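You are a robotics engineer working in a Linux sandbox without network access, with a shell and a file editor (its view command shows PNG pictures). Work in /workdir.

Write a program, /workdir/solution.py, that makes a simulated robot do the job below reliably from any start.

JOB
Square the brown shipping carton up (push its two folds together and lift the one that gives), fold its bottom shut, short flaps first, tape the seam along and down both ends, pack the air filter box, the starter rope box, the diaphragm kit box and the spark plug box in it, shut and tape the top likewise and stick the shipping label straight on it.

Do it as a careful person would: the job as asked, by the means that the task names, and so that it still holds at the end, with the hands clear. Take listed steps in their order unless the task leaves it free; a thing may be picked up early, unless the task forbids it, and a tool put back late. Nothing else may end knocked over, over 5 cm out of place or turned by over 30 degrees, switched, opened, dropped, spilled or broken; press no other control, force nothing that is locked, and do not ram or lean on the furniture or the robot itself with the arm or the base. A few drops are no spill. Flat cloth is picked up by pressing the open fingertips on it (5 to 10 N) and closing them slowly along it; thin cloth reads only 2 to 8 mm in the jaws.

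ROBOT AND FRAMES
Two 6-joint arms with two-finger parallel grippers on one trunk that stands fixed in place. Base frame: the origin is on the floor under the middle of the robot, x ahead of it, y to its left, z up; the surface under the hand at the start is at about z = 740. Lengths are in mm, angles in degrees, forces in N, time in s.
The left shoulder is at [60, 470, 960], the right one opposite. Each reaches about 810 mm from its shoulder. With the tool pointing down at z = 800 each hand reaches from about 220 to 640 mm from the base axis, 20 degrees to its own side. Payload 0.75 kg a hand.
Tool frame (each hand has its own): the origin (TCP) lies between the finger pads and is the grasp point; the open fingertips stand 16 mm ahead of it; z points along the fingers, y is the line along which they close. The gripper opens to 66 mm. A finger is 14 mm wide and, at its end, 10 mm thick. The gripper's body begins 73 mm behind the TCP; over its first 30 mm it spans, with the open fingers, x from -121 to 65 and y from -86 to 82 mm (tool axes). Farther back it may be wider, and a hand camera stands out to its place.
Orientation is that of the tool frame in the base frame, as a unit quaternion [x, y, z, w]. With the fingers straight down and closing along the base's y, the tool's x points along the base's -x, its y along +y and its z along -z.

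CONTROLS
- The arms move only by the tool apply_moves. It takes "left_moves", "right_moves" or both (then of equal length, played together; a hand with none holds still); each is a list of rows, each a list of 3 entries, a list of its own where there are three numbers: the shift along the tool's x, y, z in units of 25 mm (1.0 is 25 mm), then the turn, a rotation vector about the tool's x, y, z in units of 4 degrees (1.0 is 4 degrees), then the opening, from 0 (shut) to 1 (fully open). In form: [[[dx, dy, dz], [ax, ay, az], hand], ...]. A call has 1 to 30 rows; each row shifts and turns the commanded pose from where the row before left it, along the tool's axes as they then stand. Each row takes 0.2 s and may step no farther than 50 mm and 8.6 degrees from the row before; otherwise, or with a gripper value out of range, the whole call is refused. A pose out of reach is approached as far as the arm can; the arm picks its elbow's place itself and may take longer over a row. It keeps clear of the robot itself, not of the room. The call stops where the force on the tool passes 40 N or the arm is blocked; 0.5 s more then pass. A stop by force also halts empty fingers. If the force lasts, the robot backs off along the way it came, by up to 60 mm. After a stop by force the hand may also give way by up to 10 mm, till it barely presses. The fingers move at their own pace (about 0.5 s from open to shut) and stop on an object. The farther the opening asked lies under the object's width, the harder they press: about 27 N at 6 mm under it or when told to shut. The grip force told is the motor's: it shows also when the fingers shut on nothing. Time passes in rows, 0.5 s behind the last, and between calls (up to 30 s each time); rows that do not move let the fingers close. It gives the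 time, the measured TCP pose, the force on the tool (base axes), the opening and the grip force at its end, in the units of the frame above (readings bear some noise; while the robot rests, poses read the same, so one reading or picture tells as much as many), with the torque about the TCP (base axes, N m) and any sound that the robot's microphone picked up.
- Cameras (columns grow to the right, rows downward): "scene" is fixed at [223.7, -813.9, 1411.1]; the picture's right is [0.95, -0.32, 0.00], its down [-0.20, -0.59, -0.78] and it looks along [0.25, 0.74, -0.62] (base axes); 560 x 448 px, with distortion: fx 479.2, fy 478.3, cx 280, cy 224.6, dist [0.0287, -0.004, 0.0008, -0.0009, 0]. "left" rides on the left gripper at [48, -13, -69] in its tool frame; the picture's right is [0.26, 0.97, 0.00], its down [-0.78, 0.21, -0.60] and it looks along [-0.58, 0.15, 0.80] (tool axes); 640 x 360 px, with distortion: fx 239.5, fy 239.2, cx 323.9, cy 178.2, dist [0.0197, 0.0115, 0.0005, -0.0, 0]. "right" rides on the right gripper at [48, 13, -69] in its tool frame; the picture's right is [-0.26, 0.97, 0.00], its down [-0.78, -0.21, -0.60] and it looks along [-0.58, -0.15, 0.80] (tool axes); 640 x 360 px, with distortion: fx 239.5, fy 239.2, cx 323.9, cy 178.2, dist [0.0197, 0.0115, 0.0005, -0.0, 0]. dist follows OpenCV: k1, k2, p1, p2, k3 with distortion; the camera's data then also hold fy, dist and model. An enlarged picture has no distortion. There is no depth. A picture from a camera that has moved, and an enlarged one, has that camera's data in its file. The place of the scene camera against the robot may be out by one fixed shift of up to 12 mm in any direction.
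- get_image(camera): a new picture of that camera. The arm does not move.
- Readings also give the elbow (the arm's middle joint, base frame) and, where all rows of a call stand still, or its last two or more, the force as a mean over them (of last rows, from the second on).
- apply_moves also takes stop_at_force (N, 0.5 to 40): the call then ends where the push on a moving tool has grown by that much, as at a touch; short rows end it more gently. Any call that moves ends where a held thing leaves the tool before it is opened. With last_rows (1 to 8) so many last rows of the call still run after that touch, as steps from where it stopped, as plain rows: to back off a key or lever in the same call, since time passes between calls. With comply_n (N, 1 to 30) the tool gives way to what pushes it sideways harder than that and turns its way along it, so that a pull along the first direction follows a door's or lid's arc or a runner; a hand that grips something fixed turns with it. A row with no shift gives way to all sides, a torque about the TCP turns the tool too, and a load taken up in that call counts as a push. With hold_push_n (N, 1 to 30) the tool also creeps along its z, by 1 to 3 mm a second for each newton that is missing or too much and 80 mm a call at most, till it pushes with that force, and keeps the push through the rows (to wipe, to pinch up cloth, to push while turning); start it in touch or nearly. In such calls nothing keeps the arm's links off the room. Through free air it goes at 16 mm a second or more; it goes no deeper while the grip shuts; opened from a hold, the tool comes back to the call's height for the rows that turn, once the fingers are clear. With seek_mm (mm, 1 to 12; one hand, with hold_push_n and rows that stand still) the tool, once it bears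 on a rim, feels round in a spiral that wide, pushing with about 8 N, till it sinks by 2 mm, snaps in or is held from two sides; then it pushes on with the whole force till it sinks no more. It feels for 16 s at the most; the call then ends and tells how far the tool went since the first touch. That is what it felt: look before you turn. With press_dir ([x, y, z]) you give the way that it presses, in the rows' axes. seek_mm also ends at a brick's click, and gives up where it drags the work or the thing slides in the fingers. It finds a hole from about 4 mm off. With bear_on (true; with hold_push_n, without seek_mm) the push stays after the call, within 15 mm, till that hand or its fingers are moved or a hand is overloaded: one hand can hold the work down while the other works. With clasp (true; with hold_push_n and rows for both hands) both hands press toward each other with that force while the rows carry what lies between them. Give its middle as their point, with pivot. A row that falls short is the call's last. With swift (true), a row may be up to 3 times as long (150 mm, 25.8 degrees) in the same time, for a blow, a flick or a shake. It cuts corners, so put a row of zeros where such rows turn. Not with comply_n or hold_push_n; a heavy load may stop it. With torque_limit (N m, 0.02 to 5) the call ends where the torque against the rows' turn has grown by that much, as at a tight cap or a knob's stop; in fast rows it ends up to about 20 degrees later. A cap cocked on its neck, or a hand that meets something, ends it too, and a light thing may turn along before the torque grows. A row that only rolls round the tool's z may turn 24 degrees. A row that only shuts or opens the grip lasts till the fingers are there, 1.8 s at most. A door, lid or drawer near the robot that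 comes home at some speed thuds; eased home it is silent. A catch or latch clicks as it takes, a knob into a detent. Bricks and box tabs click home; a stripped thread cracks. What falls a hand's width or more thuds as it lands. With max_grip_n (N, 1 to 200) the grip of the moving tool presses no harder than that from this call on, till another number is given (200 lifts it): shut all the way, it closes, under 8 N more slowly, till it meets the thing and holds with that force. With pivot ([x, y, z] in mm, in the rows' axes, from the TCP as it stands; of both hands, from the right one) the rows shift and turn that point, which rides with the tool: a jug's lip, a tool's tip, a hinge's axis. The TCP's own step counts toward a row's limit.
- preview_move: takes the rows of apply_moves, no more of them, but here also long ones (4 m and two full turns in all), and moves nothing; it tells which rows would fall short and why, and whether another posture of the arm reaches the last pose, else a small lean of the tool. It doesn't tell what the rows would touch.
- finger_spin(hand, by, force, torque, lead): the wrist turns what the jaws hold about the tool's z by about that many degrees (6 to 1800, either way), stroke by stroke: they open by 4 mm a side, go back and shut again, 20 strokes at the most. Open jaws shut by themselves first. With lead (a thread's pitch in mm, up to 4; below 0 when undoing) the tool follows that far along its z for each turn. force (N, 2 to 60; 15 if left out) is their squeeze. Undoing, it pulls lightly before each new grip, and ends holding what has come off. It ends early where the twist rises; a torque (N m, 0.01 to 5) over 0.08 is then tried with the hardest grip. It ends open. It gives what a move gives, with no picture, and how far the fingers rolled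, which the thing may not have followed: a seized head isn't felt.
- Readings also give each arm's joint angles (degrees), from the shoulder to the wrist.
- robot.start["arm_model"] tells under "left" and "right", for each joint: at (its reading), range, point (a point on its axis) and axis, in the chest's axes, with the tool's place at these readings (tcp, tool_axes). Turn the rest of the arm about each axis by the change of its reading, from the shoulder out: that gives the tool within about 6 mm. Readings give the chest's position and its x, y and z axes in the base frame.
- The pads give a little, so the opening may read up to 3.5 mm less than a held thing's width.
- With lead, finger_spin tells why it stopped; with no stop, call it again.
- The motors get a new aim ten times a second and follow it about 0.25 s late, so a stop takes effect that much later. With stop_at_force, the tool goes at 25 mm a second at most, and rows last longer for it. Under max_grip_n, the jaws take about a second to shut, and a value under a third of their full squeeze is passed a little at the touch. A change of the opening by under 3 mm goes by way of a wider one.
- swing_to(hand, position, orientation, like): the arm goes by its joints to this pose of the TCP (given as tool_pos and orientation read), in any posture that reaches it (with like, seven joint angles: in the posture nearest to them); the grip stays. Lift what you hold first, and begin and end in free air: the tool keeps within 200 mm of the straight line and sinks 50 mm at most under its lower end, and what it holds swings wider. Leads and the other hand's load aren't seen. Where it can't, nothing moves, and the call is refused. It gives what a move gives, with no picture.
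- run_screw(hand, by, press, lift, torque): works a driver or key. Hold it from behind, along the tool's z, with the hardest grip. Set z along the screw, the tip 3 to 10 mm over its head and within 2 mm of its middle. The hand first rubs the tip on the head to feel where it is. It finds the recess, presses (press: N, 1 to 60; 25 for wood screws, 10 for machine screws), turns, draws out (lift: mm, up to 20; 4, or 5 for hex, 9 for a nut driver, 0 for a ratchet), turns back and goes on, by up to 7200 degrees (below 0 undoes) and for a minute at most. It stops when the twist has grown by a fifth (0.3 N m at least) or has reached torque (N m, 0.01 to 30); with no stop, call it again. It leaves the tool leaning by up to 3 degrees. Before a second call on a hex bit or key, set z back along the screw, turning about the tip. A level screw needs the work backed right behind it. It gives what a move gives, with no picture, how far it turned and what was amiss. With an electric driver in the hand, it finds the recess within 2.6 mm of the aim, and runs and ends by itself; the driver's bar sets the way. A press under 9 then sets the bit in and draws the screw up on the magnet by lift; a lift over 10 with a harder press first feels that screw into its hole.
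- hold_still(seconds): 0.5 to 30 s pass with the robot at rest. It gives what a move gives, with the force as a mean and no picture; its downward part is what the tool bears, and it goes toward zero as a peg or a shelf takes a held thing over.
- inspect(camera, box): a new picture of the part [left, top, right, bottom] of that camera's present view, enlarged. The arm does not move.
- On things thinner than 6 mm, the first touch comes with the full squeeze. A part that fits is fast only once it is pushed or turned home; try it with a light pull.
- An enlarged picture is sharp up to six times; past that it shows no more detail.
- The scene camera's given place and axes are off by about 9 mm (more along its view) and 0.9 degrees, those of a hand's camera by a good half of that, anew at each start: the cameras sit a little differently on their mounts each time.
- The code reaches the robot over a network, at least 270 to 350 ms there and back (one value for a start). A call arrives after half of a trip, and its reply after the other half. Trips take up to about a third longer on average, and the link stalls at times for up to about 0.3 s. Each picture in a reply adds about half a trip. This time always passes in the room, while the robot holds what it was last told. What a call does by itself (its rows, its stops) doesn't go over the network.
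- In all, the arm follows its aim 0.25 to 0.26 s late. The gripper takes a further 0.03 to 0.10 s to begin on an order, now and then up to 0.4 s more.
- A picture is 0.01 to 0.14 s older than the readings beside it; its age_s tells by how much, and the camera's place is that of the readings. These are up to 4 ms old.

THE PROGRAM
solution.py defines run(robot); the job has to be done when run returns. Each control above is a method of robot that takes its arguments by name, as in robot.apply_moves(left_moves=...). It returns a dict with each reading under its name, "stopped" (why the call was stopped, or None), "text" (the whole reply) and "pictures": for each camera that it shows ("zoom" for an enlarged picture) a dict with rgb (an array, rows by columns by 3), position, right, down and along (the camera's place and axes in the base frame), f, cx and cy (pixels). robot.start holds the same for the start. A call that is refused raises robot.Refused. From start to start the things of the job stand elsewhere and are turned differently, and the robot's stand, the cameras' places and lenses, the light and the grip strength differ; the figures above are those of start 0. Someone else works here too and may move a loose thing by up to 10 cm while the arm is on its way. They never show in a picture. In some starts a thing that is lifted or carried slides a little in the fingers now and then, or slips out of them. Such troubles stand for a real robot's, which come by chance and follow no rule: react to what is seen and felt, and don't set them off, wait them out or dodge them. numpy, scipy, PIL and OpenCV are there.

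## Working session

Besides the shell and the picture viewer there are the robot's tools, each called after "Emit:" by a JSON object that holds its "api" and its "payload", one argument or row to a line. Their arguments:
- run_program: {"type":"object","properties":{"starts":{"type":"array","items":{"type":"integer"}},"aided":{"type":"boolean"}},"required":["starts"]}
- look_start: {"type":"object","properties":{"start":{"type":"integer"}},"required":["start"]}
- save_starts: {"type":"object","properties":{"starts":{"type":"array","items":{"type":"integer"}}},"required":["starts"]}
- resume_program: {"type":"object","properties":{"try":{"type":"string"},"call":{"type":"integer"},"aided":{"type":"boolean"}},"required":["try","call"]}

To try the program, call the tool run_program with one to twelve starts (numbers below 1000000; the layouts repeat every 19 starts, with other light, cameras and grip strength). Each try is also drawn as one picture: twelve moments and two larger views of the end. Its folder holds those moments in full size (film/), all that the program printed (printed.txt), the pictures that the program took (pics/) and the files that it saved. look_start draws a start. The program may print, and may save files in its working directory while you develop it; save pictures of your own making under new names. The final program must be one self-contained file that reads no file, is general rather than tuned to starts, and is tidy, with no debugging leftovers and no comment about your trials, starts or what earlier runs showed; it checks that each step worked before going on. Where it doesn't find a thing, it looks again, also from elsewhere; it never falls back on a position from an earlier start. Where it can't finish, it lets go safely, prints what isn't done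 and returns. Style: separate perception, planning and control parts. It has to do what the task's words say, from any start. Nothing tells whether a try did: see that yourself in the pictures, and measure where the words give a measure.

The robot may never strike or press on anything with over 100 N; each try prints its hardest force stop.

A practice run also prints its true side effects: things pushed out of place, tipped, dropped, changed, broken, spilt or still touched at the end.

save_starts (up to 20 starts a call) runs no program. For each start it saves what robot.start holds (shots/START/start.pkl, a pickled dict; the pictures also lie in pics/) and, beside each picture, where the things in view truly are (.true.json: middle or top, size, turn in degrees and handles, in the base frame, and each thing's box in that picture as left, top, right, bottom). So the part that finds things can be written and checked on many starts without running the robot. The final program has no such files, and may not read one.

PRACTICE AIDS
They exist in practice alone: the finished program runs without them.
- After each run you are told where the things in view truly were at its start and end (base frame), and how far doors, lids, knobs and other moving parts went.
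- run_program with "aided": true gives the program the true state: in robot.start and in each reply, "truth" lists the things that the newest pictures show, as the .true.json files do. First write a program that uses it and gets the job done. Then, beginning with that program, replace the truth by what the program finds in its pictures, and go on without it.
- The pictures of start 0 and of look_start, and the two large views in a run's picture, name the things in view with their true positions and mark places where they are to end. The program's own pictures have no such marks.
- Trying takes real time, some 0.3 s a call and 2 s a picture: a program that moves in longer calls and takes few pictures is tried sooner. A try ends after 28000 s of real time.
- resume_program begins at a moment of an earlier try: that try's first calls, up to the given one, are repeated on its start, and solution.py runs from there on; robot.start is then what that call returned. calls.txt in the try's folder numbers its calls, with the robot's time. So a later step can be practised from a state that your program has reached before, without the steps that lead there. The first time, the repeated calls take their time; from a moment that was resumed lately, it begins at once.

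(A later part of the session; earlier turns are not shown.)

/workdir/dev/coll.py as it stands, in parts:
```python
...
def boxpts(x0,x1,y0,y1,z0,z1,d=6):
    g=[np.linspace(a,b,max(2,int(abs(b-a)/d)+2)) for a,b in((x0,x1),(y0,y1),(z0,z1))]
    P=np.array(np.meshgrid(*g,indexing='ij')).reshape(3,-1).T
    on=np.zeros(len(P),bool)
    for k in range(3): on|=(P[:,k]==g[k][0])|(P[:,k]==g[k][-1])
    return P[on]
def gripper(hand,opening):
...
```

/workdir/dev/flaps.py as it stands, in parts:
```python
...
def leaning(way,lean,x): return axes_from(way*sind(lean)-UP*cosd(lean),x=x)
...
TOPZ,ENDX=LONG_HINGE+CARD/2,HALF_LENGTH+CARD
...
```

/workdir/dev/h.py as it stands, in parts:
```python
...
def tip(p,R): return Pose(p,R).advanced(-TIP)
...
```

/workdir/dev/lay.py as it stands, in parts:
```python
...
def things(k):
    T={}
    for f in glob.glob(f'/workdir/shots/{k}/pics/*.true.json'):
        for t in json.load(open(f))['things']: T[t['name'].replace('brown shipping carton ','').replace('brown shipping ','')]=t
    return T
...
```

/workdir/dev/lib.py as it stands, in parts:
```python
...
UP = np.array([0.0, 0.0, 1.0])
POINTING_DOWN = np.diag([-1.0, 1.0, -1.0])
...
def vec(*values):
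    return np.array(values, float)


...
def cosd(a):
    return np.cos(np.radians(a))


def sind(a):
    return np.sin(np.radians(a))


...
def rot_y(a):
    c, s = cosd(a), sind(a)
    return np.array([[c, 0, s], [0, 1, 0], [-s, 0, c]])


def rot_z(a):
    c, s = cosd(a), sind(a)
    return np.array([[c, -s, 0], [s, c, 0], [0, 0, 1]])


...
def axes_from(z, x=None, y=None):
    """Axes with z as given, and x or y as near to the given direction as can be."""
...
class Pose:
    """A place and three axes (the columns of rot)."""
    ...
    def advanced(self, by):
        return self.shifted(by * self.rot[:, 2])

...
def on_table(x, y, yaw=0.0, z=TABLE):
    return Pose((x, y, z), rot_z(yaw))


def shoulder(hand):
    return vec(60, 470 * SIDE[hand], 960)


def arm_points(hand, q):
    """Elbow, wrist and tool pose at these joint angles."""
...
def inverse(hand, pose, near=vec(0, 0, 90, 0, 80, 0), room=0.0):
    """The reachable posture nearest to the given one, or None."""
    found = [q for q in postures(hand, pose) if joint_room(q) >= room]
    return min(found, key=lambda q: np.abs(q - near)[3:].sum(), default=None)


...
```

```bash
cd /workdir/dev; python3 lay.py; python3 - <<'EOF'
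from lay import *
print(sorted(things(0).keys())); print(things(0).get('carton leaflet'))
EOF
```

```text
0 {'carton': [392, -119, -68], 'shippi': [681, -361, -113]}
1 {'carton': [422, 65, -83], 'shippi': [636, -152, -104]}
2 {'carton': [403, -22, -111], 'shippi': [604, -196, -105]}
3 {'carton': [317, -72, -107], 'shippi': [515, -258, -99]}
4 {'carton': [405, -45, -90], 'shippi': [605, -270, -90], 'red ta': [449, -446, 10]}
5 {'carton': [456, 62, -103], 'shippi': [677, -168, -98], 'red ta': [498, -377, -5]}
6 {'carton': [405, -45, -90], 'shippi': [605, -270, -90]}
7 {'carton': [342, -30, -81], 'shippi': [704, -245, -88]}
8 {'carton': [397, 66, -101], 'shippi': [599, -103, -100], 'red ta': [449, -273, -6]}
9 {'carton': [443, 7, -95], 'shippi': [698, -257, -82]}
10 {'shippi': [659, -174, -88]}
11 {'carton': [455, 105, -90], 'shippi': [655, -120, -90]}
12 {'carton': [433, 41, -75], 'shippi': [652, -165, -97]}
13 {'carton': [455, 55, -90], 'shippi': [655, -170, -90]}
14 {'carton': [405, 55, -90], 'shippi': [605, -170, -90], 'red ta': [449, -346, 10]}
15 {'carton': [405, 55, -90], 'shippi': [605, -170, -90], 'red ta': [449, -346, 10]}
16 {'carton': [426, -78, -102], 'shippi': [669, -263, -91]}
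17 {'carton': [421, -128, -74], 'shippi': [640, -308, -83], 'red ta': [475, -530, 27]}
18 {'carton': [451, 21, -99], 'shippi': [663, -138, -91]}
['air filter box', 'back bottom flap', 'back wall', 'carton', 'diaphragm kit box', 'front bottom flap', 'front top flap', 'inside', 'left bottom flap', 'left top flap', 'left wall', 'right bottom flap', 'right wall', 'shipping label', 'spark plug box', 'starter rope box']
None
```

View /workdir/v/a.png

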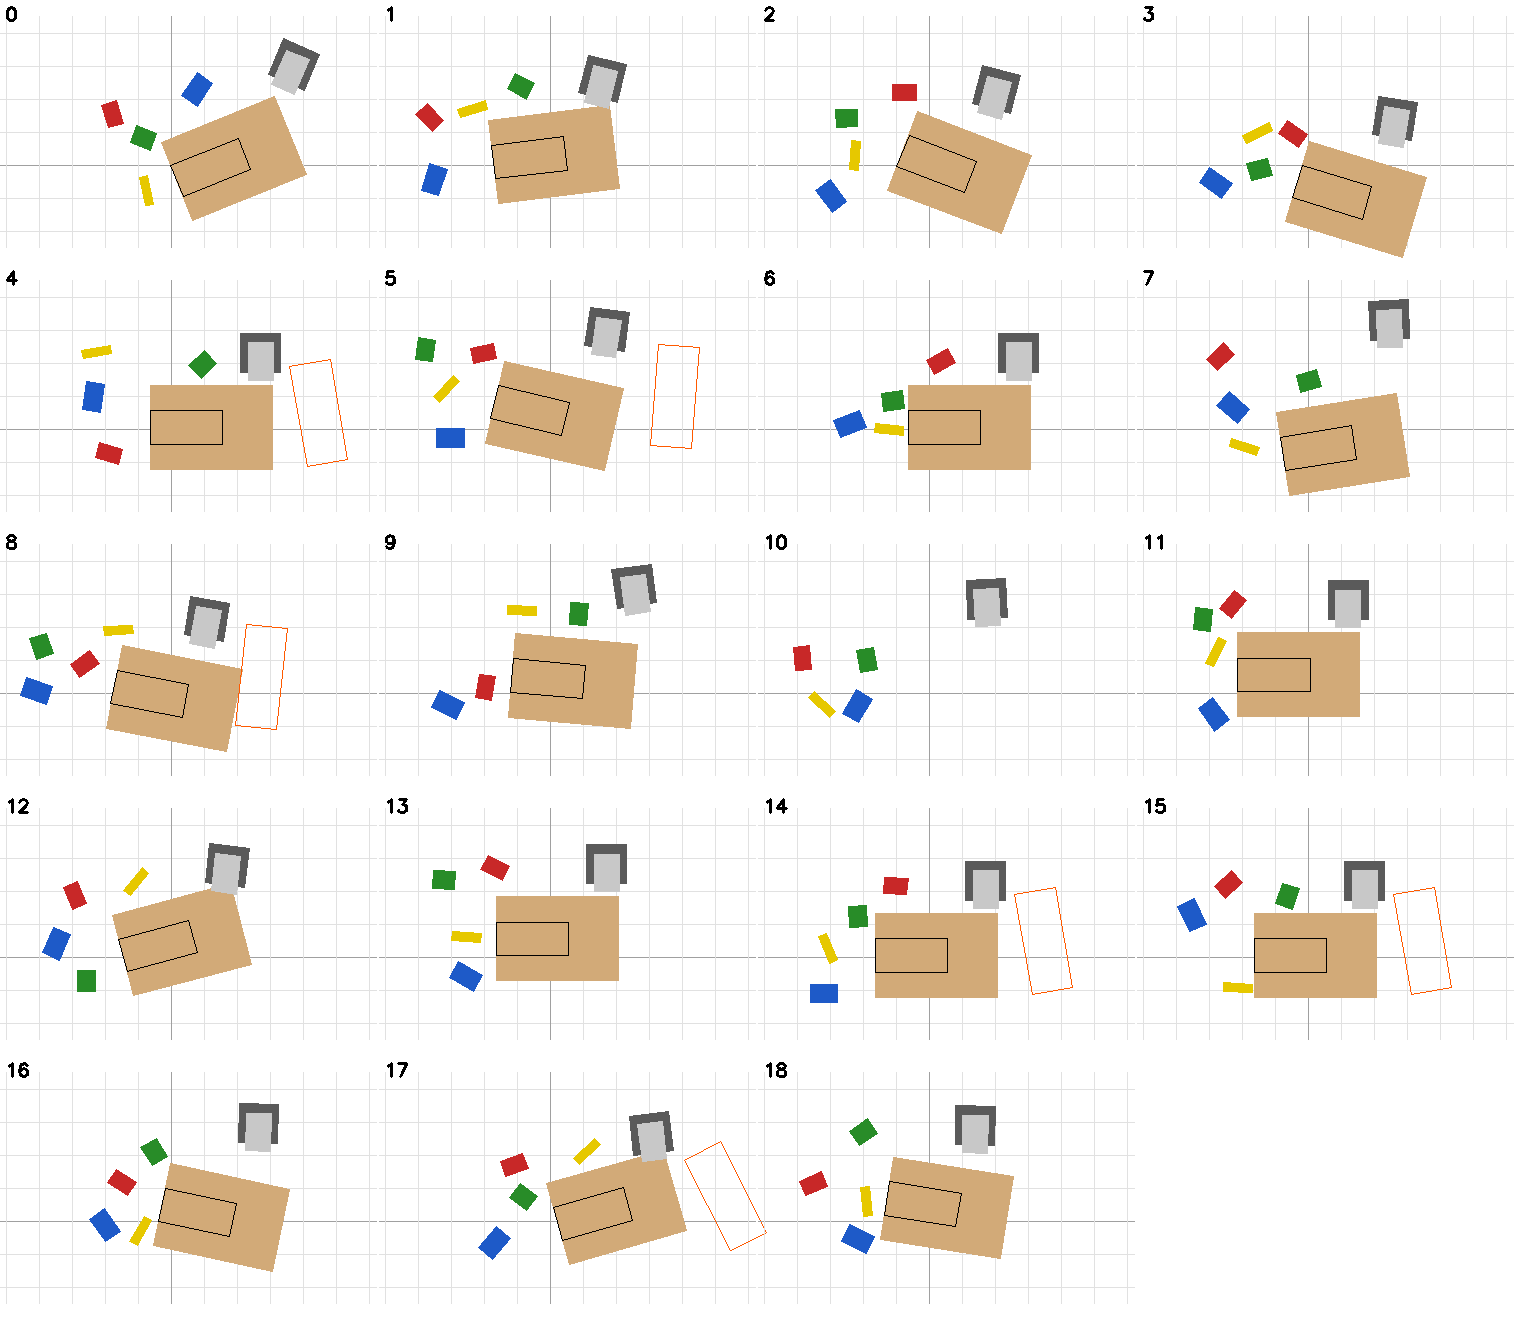

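```bash
cd /workdir/dev; cat >> coll.py <<'EOF'
from scipy.spatial import cKDTree
def tube(a,b,r,d=14):
    a,b=np.array(a,float),np.array(b,float); R=axes_from(b-a,x=(0.3,0.5,0.8)); n=int(np.linalg.norm(b-a)/d)+2
    ring=np.array([(r*cosd(t),r*sind(t),0) for t in np.arange(0,360,360/max(8,int(6.3*r/d)))])@R.T
    return (np.linspace(a,b,n)[:,None]+ring).reshape(-1,3)
_G={}
def grip_pts(hand,op):
    k=hand,round(op)
    if k not in _G: _G[k]=np.concatenate(list(gripper(hand,op).values()))[::2]
    return _G[k]
def arm_cloud(hand,q,op):
    e,w,t=arm_points(hand,q)
    return np.concatenate([t@grip_pts(hand,op),tube(shoulder(hand),e,45),tube(e,w,36),tube(w,t@vec(0,0,-150),38)])
GUNP=np.concatenate([boxpts(-153.5,-23.5,-28,-6,-15,15),tube((35.5,8.5,-29),(35.5,8.5,29),55,8),boxpts(-25,140,-55,30,-29,-26,10),tube((141.5,-51,-29),(141.5,-51,25),12,6),tube((35.5,8.5,28),(35.5,8.5,29),30,8)])
def gap(A,B): return cKDTree(A).query(B,distance_upper_bound=150)[0].min()
EOF
cat > t.py <<'EOF'
from flaps import *
import flaps,coll
def grip(psi,x): return Pose((x,-17,-10),rot_y(-psi)@POINTING_DOWN)
def gunp(x,z,al): return Pose((x,0,z),axes_from(-Y,x=-UP*cosd(al)+X*sind(al)))@Pose((-141.5,51,0))
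def hold2(x,az,lean,roll=0,y=55):
    way=rot_z(az)@(-Y); return tip(vec(x,y,TOPZ),leaning(way,lean,way)@rot_z(roll))
def ev(P,th,psi,gx,ae,h2,verbose=False):
    out=[]
    for zc in (866.5,792.6):
        S=on_table(*P,th,zc); G=grip(psi,gx); q=vec(45,8,130,-100,75,0); qs=[]
        path=[(ENDX+12,TOPZ-52,-35),(ENDX+12,TOPZ,-35),(ENDX,TOPZ+12,-15),(40,TOPZ+12,0),(-40,TOPZ+12,10),(-ENDX,TOPZ+12,25),(-ENDX-12,TOPZ,ae),(-ENDX-12,TOPZ-52,ae)]
        for p in path:
            q=inverse('right',S@gunp(*p)@G,q,-60)
            if q is None: return 'right unreachable',p
            qs.append(q)
        W=np.array([arm_points('right',q)[1] for q in qs])
        env=min(w[0]-np.interp(w[2],(870,900,940,980),(170,155,128,60)) for w in W)
        ql=inverse('left',S@hold2(*h2),vec(30,30,60,60,60,90),0)
        if ql is None: return 'left unreachable'
        L=coll.arm_cloud('left',ql,0)
        cl=[min(coll.gap(L,S@gunp(*p)@coll.GUNP),coll.gap(L,coll.arm_cloud('right',q,22))) for p,q in zip(path[3:],qs[3:])]
        out.append(f"reach{np.linalg.norm(W-shoulder('right'),axis=1).max():.0f} env{env:.0f} room{min(map(joint_room,qs)):.0f} J5min{min(abs(q[4]) for q in qs):.0f} L{np.linalg.norm(arm_points('left',ql)[1]-shoulder('left')):.0f} cl{np.round(cl)}")
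        if verbose: print(np.round(qs),ql)
    return ' | '.join(out)
if __name__=='__main__':
  print(grip(-12,-58).advanced(-200).pos)
  for P,th in(((415,-45),-70),((420,-35),-65),((430,-30),-60),((405,-60),-75)):
    for psi,gx,ae in((0,-50,52),(-12,-58,58)):
        for h2 in((-10,30,45),(-10,45,45)): print(P,th,psi,h2,ev(P,th,psi,gx,ae,h2))
  ev((415,-45),-70,-12,-58,58,(-10,30,45),True)
EOF
python3 t.py
```

```text
[-16.4 -17.  185.6]
(415, -45) -70 0 (-10, 30, 45) ('right unreachable', (-125.5, 52.55, 52))
(415, -45) -70 0 (-10, 45, 45) ('right unreachable', (-125.5, 52.55, 52))
(415, -45) -70 -12 (-10, 30, 45) left unreachable
(415, -45) -70 -12 (-10, 45, 45) reach601 env98 room3 J5min51 L594 cl[44. 28.  4.  2.  2.] | reach599 env7 room-6 J5min53 L585 cl[44. 28.  4.  2. 23.]
(420, -35) -65 0 (-10, 30, 45) left unreachable
(420, -35) -65 0 (-10, 45, 45) reach601 env80 room-0 J5min31 L575 cl[44. 28.  4.  2.  3.] | reach593 env11 room-1 J5min45 L565 cl[44. 28.  4.  4. 15.]
(420, -35) -65 -12 (-10, 30, 45) left unreachable
(420, -35) -65 -12 (-10, 45, 45) reach587 env89 room2 J5min48 L575 cl[44. 28.  4.  2. 12.] | reach585 env-1 room1 J5min51 L565 cl[44. 28.  4.  3. 23.]
(430, -30) -60 0 (-10, 30, 45) reach581 env78 room-5 J5min29 L601 cl[45. 28. 26. 27.  3.] | reach573 env9 room-5 J5min42 L592 cl[45. 28. 26.  4. 14.]
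(430, -30) -60 0 (-10, 45, 45) reach581 env78 room-5 J5min29 L563 cl[44. 28.  4.  4. 15.] | reach573 env9 room-5 J5min42 L553 cl[44. 28.  4.  4. 15.]
(430, -30) -60 -12 (-10, 30, 45) reach568 env88 room-4 J5min45 L601 cl[45. 28. 26.  8.  2.] | reach566 env-2 room-4 J5min49 L592 cl[45. 28. 26.  3. 18.]
(430, -30) -60 -12 (-10, 45, 45) reach568 env88 room-4 J5min45 L563 cl[44. 28.  4.  2. 23.] | reach566 env-2 room-4 J5min49 L553 cl[44. 28.  4.  3. 23.]
(405, -60) -75 0 (-10, 30, 45) ('right unreachable', (-125.5, 52.55, 52))
(405, -60) -75 0 (-10, 45, 45) ('right unreachable', (-125.5, 52.55, 52))
(405, -60) -75 -12 (-10, 30, 45) ('right unreachable', (-125.5, 52.55, 58))
(405, -60) -75 -12 (-10, 45, 45) ('right unreachable', (-125.5, 52.55, 58))
```

```bash
cd /workdir; ls; ls src dev tools; wc -l src/*.py dev/*.py; cat src/a_geometry.py
```

```text
dev
pics
runs
shots
solution.py
src
start0
tools
v
dev:
__pycache__
cal.py
coll.py
dry.py
flaps.py
gen_poses.py
h.py
kin.py
lay.py
lib.py
ob.pkl
plot.py
poses.pkl
rob.py
t.py
t1.py
t10.py
t11.py
t12.py
t13.py
t14.py
t15.py
t16.py
t17.py
t18.py
t19.py
t2.py
t20.py
t21.py
t3.py
t4.py
t5.py
t6.py
t7.py
t8.py
t9.py
vis.py
x_006_start14_left.pkl
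x_006_start14_right.pkl
x_006_start15_left.pkl
x_006_start15_right.pkl

src:
a_geometry.py
b_camera.py
d_control.py
e_plan.py

tools:
build.sh
mont.py
   259 src/a_geometry.py
   253 src/b_camera.py
   207 src/d_control.py
    89 src/e_plan.py
    43 dev/cal.py
    46 dev/coll.py
    30 dev/dry.py
    29 dev/flaps.py
    18 dev/gen_poses.py
    91 dev/h.py
    47 dev/kin.py
    25 dev/lay.py
   808 dev/lib.py
    12 dev/plot.py
    80 dev/rob.py
    30 dev/t.py
    13 dev/t1.py
    46 dev/t10.py
    11 dev/t11.py
    15 dev/t12.py
    23 dev/t13.py
    23 dev/t14.py
    20 dev/t15.py
    13 dev/t16.py
     9 dev/t17.py
    12 dev/t18.py
    13 dev/t19.py
    17 dev/t2.py
     9 dev/t20.py
    17 dev/t21.py
    12 dev/t3.py
    13 dev/t4.py
    17 dev/t5.py
    22 dev/t6.py
    15 dev/t7.py
    29 dev/t8.py
    18 dev/t9.py
    43 dev/vis.py
  2477 total
"""Squares up, tapes, packs, shuts and labels a shipping carton with two arms.

Parts: geometry and kinematics, perception, control, planning, and the job's steps.
Lengths are in mm, angles in degrees, forces in N; places are in the base frame.
"""
import itertools
import re

import cv2
import numpy as np
from scipy.ndimage import map_coordinates
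from scipy.optimize import least_squares
from scipy.spatial.transform import Rotation


class Failure(Exception):
    """A step could not be finished."""


# ======================================================================================
# Geometry and kinematics
# ======================================================================================

TABLE = 740.0
HANDS = ("left", "right")
SIDE = {"left": 1, "right": -1}
UP = np.array([0.0, 0.0, 1.0])
POINTING_DOWN = np.diag([-1.0, 1.0, -1.0])
JOINT_RANGE = np.array([[-175, 175], [-104, 70], [2, 178], [-175, 175], [-105, 126], [-175, 175]], float)
ELBOW_OFFSET, UPPER_ARM, FOREARM, WRIST_TO_TCP = 59.5, 300.0, 300.0, 199.7
FULL_OPENING = 66.0
TIP = 16.0


def vec(*values):
    return np.array(values, float)


def unit(v):
    return np.asarray(v, float) / np.linalg.norm(v)


def cosd(a):
    return np.cos(np.radians(a))


def sind(a):
    return np.sin(np.radians(a))


def bearing(v):
    return float(np.degrees(np.arctan2(v[1], v[0])))


def wrap(angle, period=360.0):
    return (angle + period / 2) % period - period / 2


def rot_x(a):
    c, s = cosd(a), sind(a)
    return np.array([[1, 0, 0], [0, c, -s], [0, s, c]])


def rot_y(a):
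    c, s = cosd(a), sind(a)
    return np.array([[c, 0, s], [0, 1, 0], [-s, 0, c]])


def rot_z(a):
    c, s = cosd(a), sind(a)
    return np.array([[c, -s, 0], [s, c, 0], [0, 0, 1]])


def rot_of(rotvec):
    return cv2.Rodrigues(np.radians(np.asarray(rotvec, float)))[0]


def rotvec_of(rot):
    return np.degrees(Rotation.from_matrix(rot).as_rotvec())


def axes_from(z, x=None, y=None):
    """Axes with z as given, and x or y as near to the given direction as can be."""
    z = unit(z)
    if y is None:
        y = np.cross(z, x)
    x = unit(np.cross(y, z))
    return np.column_stack([x, np.cross(z, x), z])


class Pose:
    """A place and three axes (the columns of rot)."""

    def __init__(self, pos=(0, 0, 0), rot=np.eye(3)):
        self.pos, self.rot = np.array(pos, float), np.array(rot, float)

    def __matmul__(self, other):
        if isinstance(other, Pose):
            return Pose(self.pos + self.rot @ other.pos, self.rot @ other.rot)
        return np.asarray(other, float) @ self.rot.T + self.pos

    def inv(self):
        return Pose(-self.rot.T @ self.pos, self.rot.T)

    def shifted(self, by):
        return Pose(self.pos + by, self.rot)

    def advanced(self, by):
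        return self.shifted(by * self.rot[:, 2])

    def toward(self, other, part):
        turn = rot_of(part * rotvec_of(self.rot.T @ other.rot))
        return Pose(self.pos + part * (other.pos - self.pos), self.rot @ turn)

    def gap(self, other):
        """Distance and angle to another pose."""
        return np.linalg.norm(other.pos - self.pos), np.linalg.norm(rotvec_of(self.rot.T @ other.rot))

    @property
    def yaw(self):
        return bearing(self.rot[:, 0])


def on_table(x, y, yaw=0.0, z=TABLE):
    return Pose((x, y, z), rot_z(yaw))


def shoulder(hand):
    return vec(60, 470 * SIDE[hand], 960)


def arm_points(hand, q):
    """Elbow, wrist and tool pose at these joint angles."""
    s = -SIDE[hand]
    rot = rot_z(s * q[0]) @ rot_y(q[1])
    elbow = shoulder(hand) + rot @ vec(ELBOW_OFFSET, 0, UPPER_ARM)
    rot = rot @ rot_y(q[2])
    wrist = elbow + FOREARM * rot[:, 2]
    rot = rot @ rot_z(s * q[3]) @ rot_y(q[4]) @ rot_z(s * q[5])
    return elbow, wrist, Pose(wrist + WRIST_TO_TCP * rot[:, 2], rot)


def forward(hand, q):
    return arm_points(hand, q)[2]


def joint_axes(hand, q):
    """A point on each joint's axis, and the axes."""
    s = -SIDE[hand]
    elbow, wrist, tool = arm_points(hand, q)
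    across = rot_z(s * q[0])[:, 1]
    fore = rot_z(s * q[0]) @ rot_y(q[1] + q[2]) @ rot_z(s * q[3])
    return (np.array([shoulder(hand), shoulder(hand), elbow, wrist, wrist, wrist]),
            np.array([s * UP, across, across, s * fore[:, 2], fore[:, 1], s * tool.rot[:, 2]]))


def joint_torques(hand, q, point, force):
    """The joints' torques (N m) that a force at that point makes."""
    origins, axes = joint_axes(hand, q)
    return (np.cross(point - origins, force) * axes).sum(1) / 1000


def postures(hand, pose):
    """Both sets of joint angles (wrist flipped or not) that give the pose, whatever the ranges."""
    s = -SIDE[hand]
    wrist = pose.pos - WRIST_TO_TCP * pose.rot[:, 2] - shoulder(hand)
    out, upper = np.hypot(wrist[0], wrist[1]), np.hypot(ELBOW_OFFSET, UPPER_ARM)
    cos_bend = (wrist @ wrist - upper ** 2 - FOREARM ** 2) / (2 * upper * FOREARM)
    if abs(cos_bend) > 1:
        return []
    bend, lead = np.degrees(np.arccos(cos_bend)), bearing((UPPER_ARM, ELBOW_OFFSET))
    q1, q3 = bearing(wrist), bend + lead
    q2 = bearing((wrist[2], out)) - bearing((upper + FOREARM * cos_bend, FOREARM * sind(bend))) - lead
    m = (rot_z(q1) @ rot_y(q2 + q3)).T @ pose.rot
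    q5 = np.degrees(np.arccos(np.clip(m[2, 2], -1, 1)))
    return [vec(s * q1, q2, q3, s * bearing(k * m[:, 2]), k * q5, s * bearing((-k * m[2, 0], k * m[2, 1])))
            for k in (1, -1)]


def joint_room(q):
    """How far the joints are from the ends of their ranges; a nearly straight arm counts as an end."""
    return min(np.minimum(q - JOINT_RANGE[:, 0], JOINT_RANGE[:, 1] - q).min(), q[2] - 20)


def inverse(hand, pose, near=vec(0, 0, 90, 0, 80, 0), room=0.0):
    """The reachable posture nearest to the given one, or None."""
    found = [q for q in postures(hand, pose) if joint_room(q) >= room]
    return min(found, key=lambda q: np.abs(q - near)[3:].sum(), default=None)


def line(start, *goals, step=30.0, turn=6.0):
    """Poses along straight lines through the goals, in steps of at most that length and turn."""
    path = []
    for goal in goals:
        distance, angle = start.gap(goal)
        count = max(1, int(np.ceil(max(distance / step, angle / turn) - 1e-6)))
        path += [start.toward(goal, k / count) for k in range(1, count + 1)]
        start = goal
    return path


def joint_line(hand, start, goal, step=36.0, turn=7.0):
    """Joint angles along a straight line in joint space, in steps that keep the tool to those limits."""
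    fine = np.linspace(start, goal, 25)
    poses = [forward(hand, q) for q in fine]
    cost = np.cumsum([0] + [max(np.divide(a.gap(b), (step, turn))) + 1e-6 for a, b in zip(poses, poses[1:])])
    parts = np.interp(np.linspace(0, cost[-1], int(np.ceil(cost[-1])) + 1), cost, np.linspace(0, 1, 25))
    return [start + part * (goal - start) for part in parts[1:]]


# The carton's measures, from hinge to hinge: half its length and width, the card's thickness,
# and for the long and the short flaps how far their hinges are from the middle.
HALF_LENGTH, HALF_WIDTH, CARD, FLAP = 110.0, 75.0, 3.5, 76.2
LONG_HINGE, SHORT_HINGE = 50.8, 46.8
HALF_OUTSIDE = vec(HALF_LENGTH + CARD, HALF_WIDTH + CARD, LONG_HINGE + CARD / 2)
WALLS, BOTTOM, TOP = ("left", "right", "front", "back"), -1, 1


class Carton:
    """The carton in axes at its middle: x toward the right wall, y toward the front wall, z toward the top.

    The corner angle is 0 when it is flat and 90 when it is square; a flap's is 0 when open and 90 when shut.
    """

    def __init__(self, pose, corner=90.0, flaps=None):
        self.pose, self.corner = pose, corner
        self.flaps = {**{(wall, end): 0.0 for wall in WALLS for end in (BOTTOM, TOP)}, **(flaps or {})}

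    @staticmethod
    def lying(front, corner):
        """The carton that lies on its front wall, whose middle is at that place on the table."""
        middle = (HALF_WIDTH * cosd(corner), 0, CARD + HALF_WIDTH * sind(corner))
        return Carton(front @ Pose(middle, rot_x(-90)), corner)

    def wall(self, name):
        """Axes in the middle of a wall's card, with y toward the top and z outward."""
        across = vec(cosd(self.corner), -sind(self.corner), 0)
        if name in ("left", "right"):
            middle, outward = vec(HALF_LENGTH, 0, 0), np.cross(UP, across)
        else:
            middle, outward = -HALF_WIDTH * across, vec(0, 1, 0)
        sign = 1 if name in ("right", "front") else -1
        return self.pose @ Pose(sign * (middle + outward * CARD / 2), axes_from(sign * outward, y=UP))

    def flap(self, name, end, angle=None):
        """Axes in the middle of a flap's hinge, with y toward its free edge and z outward."""
        hinge = SHORT_HINGE if name in ("left", "right") else LONG_HINGE
        angle = self.flaps[name, end] if angle is None else angle
        return self.wall(name) @ Pose((0, end * hinge, 0), rot_z(90 - 90 * end) @ rot_x(-angle))

    def panels(self):
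        """Each wall and flap by name: the axes in its middle, and its half sizes."""
        found = {}
        for name in WALLS:
            half, hinge = (HALF_WIDTH, SHORT_HINGE) if name in ("left", "right") else (HALF_LENGTH, LONG_HINGE)
            found[name] = self.wall(name), vec(half, hinge, CARD / 2)
            for end in (BOTTOM, TOP):
                found[name, end] = self.flap(name, end) @ Pose((0, FLAP / 2, 0)), vec(half - 2, FLAP / 2, CARD / 2)
        return found
```

```bash
cd /workdir; cat src/d_control.py; cat src/e_plan.py
```

```text
# ======================================================================================
# Control
# ======================================================================================

# The joints' stiffness (N m a degree), their friction (degrees), and the sag and added friction
# (degrees) that come with each metre of the arm's overhang.
STIFFNESS = vec(1.3, 4.6, 4.8, 0.65, 1.5, 0.15)
FRICTION = vec(0.17, 0.12, 0.34, 0.2, 0.22, 0.19)
SAG, LOAD_FRICTION = vec(0, 1.22, 0.85, 2.72, 1.35, 0), vec(0, 0.77, 0.24, 0, 0, 0)
ROW_STEP, ROW_TURN, ROWS_PER_CALL = 49.0, 8.4, 30


class Arm:
    """One arm: takes true poses and turns them into rows for the robot."""

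    def __init__(self, hand, start):
        self.hand, self.calibration = hand, Calibration(hand)
        self.update(start)
        self.ordered = self.read          # the pose that the robot has been told
        self.aim = self.joints.copy()     # the true joint angles that are wanted
        self.lean = np.zeros(6)           # the share of each joint's friction that the order makes up for
        self.trim = np.zeros(6)           # what the order adds for sag that the model misses
        self.push = None                  # a force to exert: the point in tool axes, and the force
        self.carry = None                 # likewise, the force that bears a held thing
        self.opening = min(self.width, FULL_OPENING)

    def update(self, reply):
        def value(name):
            return reply[f"{self.hand}_{name}"]

        self.read = Pose(value("tool_pos"), Rotation.from_quat(value("orientation")).as_matrix())
        self.joints = np.delete(np.array(value("joint angles"), float), 2)
        self.force = np.array(reply.get(f"{self.hand}_mean force", value("contact_force")), float)
        self.width = float(value("width"))

    def set_calibration(self, calibration):
        self.aim = self.aim + calibration.joint_zero - self.calibration.joint_zero
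        self.calibration = calibration

    def pose_at(self, q):
        return forward(self.hand, q).shifted(self.calibration.base_shift)

    @property
    def pose(self):
        """Where the tool truly is."""
        return self.calibration.tool(self.read, self.joints)

    @property
    def goal(self):
        """Where the tool is wanted."""
        return self.pose_at(self.aim)

    def solve(self, pose, near=None, room=1.5):
        """True joint angles for a true pose, or None."""
        near = self.aim if near is None else near
        found = [q for q in postures(self.hand, pose.shifted(-self.calibration.base_shift))
                 if joint_room(q - self.calibration.joint_zero) >= room]
        return min(found, key=lambda q: np.abs(q - near)[3:].sum(), default=None)

    def trace(self, path, near=None, room=1.5):
        """Joint angles along a path of poses, or None if a pose is out of reach or the wrist would flip."""
        track = [self.aim if near is None else near]
        for pose in path:
            q = self.solve(pose, track[-1], room)
            if q is None or np.abs(q - track[-1]).max() > 70:
                return None
            track.append(q)
        return track[1:]

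    def order_for(self, q, last):
        """The pose to order so that the joints, with their sag and friction, go from last to q."""
        self.lean = np.where(np.abs(q - last) > 0.1, np.sign(q - last), self.lean)
        self.aim = q
        elbow, wrist, tool = arm_points(self.hand, q)
        overhang = sum(joint_torques(self.hand, q, point, weight * UP) * (np.arange(6) < count)
                       for point, weight, count in ((elbow, 0.8, 2), (wrist, 1.0, 3), (tool.pos, 0.7, 6)))
        motors = q - self.calibration.joint_zero + self.trim + SAG * overhang
        motors += self.lean * (FRICTION + LOAD_FRICTION * np.abs(overhang))
        for point, force in filter(None, (self.push, self.carry)):
            motors += joint_torques(self.hand, q, tool @ point, force) / STIFFNESS
        return forward(self.hand, np.clip(motors, JOINT_RANGE[:, 0] + 0.3, JOINT_RANGE[:, 1] - 0.3))

    def row_to(self, pose):
        step = self.ordered.inv() @ pose
        self.ordered = pose
        return [(step.pos / 25).tolist(), (rotvec_of(step.rot) / 4).tolist(), float(np.clip(self.opening / FULL_OPENING, 0, 1))]

    @property
    def stand(self):
        """The true joint angles."""
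        q = self.solve(self.pose, self.joints, room=-30)
        return self.joints + self.calibration.joint_zero if q is None else q

    def stopped_between(self, first, second):
        """After a stop the robot's order lies on the row's line, as far along as the tool got."""
        way = second.pos - first.pos
        self.ordered = first.toward(second, (self.read.pos - first.pos) @ way / (way @ way + 1e-6))
        self.aim = self.stand


class Rig:
    """Both arms and the cameras."""

    def __init__(self, robot):
        self.robot = robot
        self.arms = {hand: Arm(hand, robot.start) for hand in HANDS}
        self.left, self.right = self.arms["left"], self.arms["right"]
        self.reply = robot.start

    def take(self, reply):
        self.reply = reply
        for arm in self.arms.values():
            arm.update(reply)
        return reply

    def play(self, tracks, openings=None, **options):
        """Runs joint tracks, by hand, together. Gives the reason of a stop, or None."""
        for hand, opening in (openings or {}).items():
            self.arms[hand].opening = opening
        arms = [self.arms[hand] for hand in tracks]
        orders = {arm: [arm.ordered] for arm in arms}
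        last = {arm: arm.stand if arm.push is None else arm.aim for arm in arms}
        for k in range(max(len(track) for track in tracks.values())):
            ends = {}
            for arm in arms:
                q = tracks[arm.hand][min(k, len(tracks[arm.hand]) - 1)]
                ends[arm] = arm.order_for(q, last[arm])
                last[arm] = np.where(np.abs(q - last[arm]) > 0.1, q, last[arm])
            parts = int(max(max(np.divide(orders[arm][-1].gap(ends[arm]), (ROW_STEP, ROW_TURN))) for arm in arms)) + 1
            for arm in arms:
                orders[arm] += [orders[arm][-1].toward(ends[arm], part / parts) for part in range(1, parts + 1)]
        for first in range(0, len(orders[arms[0]]) - 1, ROWS_PER_CALL):
            moves = {f"{arm.hand}_moves": [arm.row_to(pose) for pose in orders[arm][first + 1:first + 1 + ROWS_PER_CALL]]
                     for arm in arms}
            reply = self.take(self.robot.apply_moves(**moves, **options))
            stopped = reply["stopped"] or next((f"{key}: {reply[key]}" for key in reply if "out of reach" in key), None)
            if stopped:
                row = re.search(r"row (\d+)", stopped)
                for arm in arms:
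                    k = min(first + (int(row.group(1)) if row else ROWS_PER_CALL), len(orders[arm]) - 1)
                    arm.stopped_between(*orders[arm][k - 1:k + 1])
                return stopped
        return None

    def anchor(self, hand):
        """In free air, tells the robot its present order outright, since rows only tell changes."""
        arm = self.arms[hand]
        self.take(self.robot.swing_to(hand=hand, position=arm.ordered.pos.tolist(), like=np.insert(arm.joints, 2, 0).tolist(),
                                      orientation=Rotation.from_matrix(arm.ordered.rot).as_quat().tolist()))

    def follow(self, paths, openings=None, **options):
        """Runs paths of true poses, by hand, together."""
        tracks = {hand: self.arms[hand].trace(path) for hand, path in paths.items()}
        for hand, track in tracks.items():
            if track is None:
                raise Failure(f"the {hand} hand cannot reach along its way to {paths[hand][-1].pos.round()}")
        return self.play(tracks, openings, **options)

    def move(self, hand, *goals, step=30.0, turn=6.0, opening=None, **options):
        """Moves one hand along straight lines."""
        path = line(self.arms[hand].goal, *goals, step=step, turn=turn)
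        return self.follow({hand: path}, None if opening is None else {hand: opening}, **options)

    def move_both(self, left, right, step=30.0, turn=6.0, openings=None, **options):
        """Moves both hands along straight lines, arriving together."""
        goals = {"left": left, "right": right}
        count = max(len(line(self.arms[h].goal, goals[h], step=step, turn=turn)) for h in HANDS)
        paths = {h: [self.arms[h].goal.toward(goals[h], k / count) for k in range(1, count + 1)] for h in HANDS}
        return self.follow(paths, openings, **options)

    def swing(self, goals, openings=None):
        """Takes the hands to these joint angles, straight in joint space."""
        return self.play({h: joint_line(h, self.arms[h].aim, q) for h, q in goals.items()}, openings)

    def grip(self, hand, opening, rows=3, **options):
        """Opens or shuts the fingers and gives their opening."""
        arm = self.arms[hand]
        self.play({hand: [arm.aim] * rows}, {hand: opening}, **options)
        return arm.width

    def settle(self, *hands, within=1.5, tries=3):
        """In free air, trims the orders till the tools are where they are wanted."""
        for _ in range(tries):
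            off = [self.arms[h] for h in hands if max(np.divide(self.arms[h].pose.gap(self.arms[h].goal), (1, 0.5))) > within]
            if not off:
                return
            for arm in off:
                arm.trim = arm.trim + 0.6 * np.clip(arm.aim - arm.stand, -3, 3)
            self.play({arm.hand: [arm.aim] for arm in off})

    def wait(self, seconds):
        self.take(self.robot.hold_still(seconds=seconds))

    def look(self, camera, box=None):
        """A new picture; a hand's camera comes with its calibrated pose."""
        if box is None:
            reply = self.robot.get_image(camera=camera)
        else:
            reply = self.robot.inspect(camera=camera, box=[int(v) for v in box])
        view = View(next(iter(reply["pictures"].values())))
        if camera in self.arms:
            arm = self.arms[camera]
            view.hand, view.read, view.joints, view.tool, view.opening = camera, arm.read, arm.joints, arm.pose, arm.width
            view.pose = arm.calibration.camera(view.told, arm.read, arm.joints)
        return view


# ======================================================================================
# Planning
# ======================================================================================

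def camera_mount(hand):
    s = SIDE[hand]
    return Pose((48, -13 * s, -70), axes_from((-0.574, 0.154 * s, 0.804), x=(0.259 * s, 0.966, 0)))


def looking_at(hand, target, distance, azimuth, dip, roll=0.0):
    """The tool pose whose camera sees the target from that far, looking that way and so far down.

    With no roll the fingers point below the line of sight; at 180 they point above it.
    """
    along = rot_z(azimuth) @ rot_y(dip) @ vec(1, 0, 0)
    axes = axes_from(along, x=rot_z(azimuth) @ vec(0, 1, 0)) @ rot_z(roll)
    return Pose(target - distance * along, axes) @ camera_mount(hand).inv()


def rest_posture(hand):
    return inverse(hand, Pose((340, 480 * SIDE[hand], 1040), POINTING_DOWN))


# Distance, azimuth against the line from the shoulder, dip and roll of the calibration pictures.
CALIBRATION_VIEWS = ((340, -60, 55, -120), (340, 0, 45, -60), (340, 60, 45, -90), (340, 10, 70, 0),
                     (340, 60, 45, 60), (400, 60, 45, 150), (340, 0, 45, 90))


def calibration_postures(arm, middle):
    """Postures of varied joint angles from which the hand's camera sees the flat carton."""
    s, toward = SIDE[arm.hand], middle - shoulder(arm.hand)
    found = []
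    for distance, azimuth, dip, roll in CALIBRATION_VIEWS:
        for nearer in range(0, 200, 20):
            target = middle - nearer * unit(toward * (1, 1, 0))
            pose = looking_at(arm.hand, target, distance, bearing(toward) - s * azimuth, dip, -s * roll)
            q = inverse(arm.hand, pose, room=6)
            if q is not None and q[4] > 12 and abs(q[3]) < 110:
                found.append(q)
                break
    return found


# Corners of the gripper, in tool axes.
GRIPPER = np.array([(x, y, TIP) for x in (-7, 7) for y in (-43, 43)] +
                   [(x, y, z) for x in (-25, 25) for y in (-80, 80) for z in (-73, -100)] +
                   [(68, y, -75) for y in (-25, 25)] + [(-121, y, z) for y in (-22, 22) for z in (-103, -145)], float)


def lowest(pose, load=GRIPPER):
    return (pose @ load)[:, 2].min()


def raised(arm, q, floor, load=GRIPPER):
    """The posture with the tool lifted straight till it is over the floor, or as far as it goes."""
    for _ in range(20):
        pose = arm.pose_at(q)
        higher = arm.solve(pose.shifted(UP * min(floor - lowest(pose, load) + 0.5, 30)), q)
        if lowest(pose, load) >= floor or higher is None or np.abs(higher - q).max() > 40:
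            break
        q = higher
    return q


def overhead_track(arm, goal, floor, load=GRIPPER):
    """A joint track to the goal posture that keeps the gripper over the floor on its way."""
    start, end = raised(arm, arm.aim, floor, load), raised(arm, goal, floor, load)
    middle = [raised(arm, q, floor, load) for q in joint_line(arm.hand, start, end)]
    rise = arm.trace(line(arm.goal, arm.pose_at(start))) or [start]
    sink = arm.trace(line(arm.pose_at(end), arm.pose_at(goal)), end) or [goal]
    track = [arm.aim]
    for q in rise + middle + sink:
        if np.abs(q - track[-1]).max() > 0.01:
            track.append(q)
    return track[1:] or track


def viewpoint(arm, target, distance, azimuth, dip, floor):
    """The posture nearest to the wished one from which the camera sees the target, or None."""
    best, least = None, np.inf
    for turn, tilt, roll in itertools.product((0, -15, 15, -30, 30), (0, 12, 24), range(-150, 181, 30)):
        pose = looking_at(arm.hand, target, distance, azimuth + turn, min(dip + tilt, 89), roll)
        q = arm.solve(pose, vec(0, 0, 90, 0, 80, 0), room=5)
        if q is not None and lowest(pose) > floor and abs(q[3]) < 125:
            cost = abs(turn) + tilt + 0.05 * np.abs(q - arm.aim).sum() + max(0, 20 - abs(q[4]))
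            best, least = (q, cost) if cost < least else (best, least)
    return best
```

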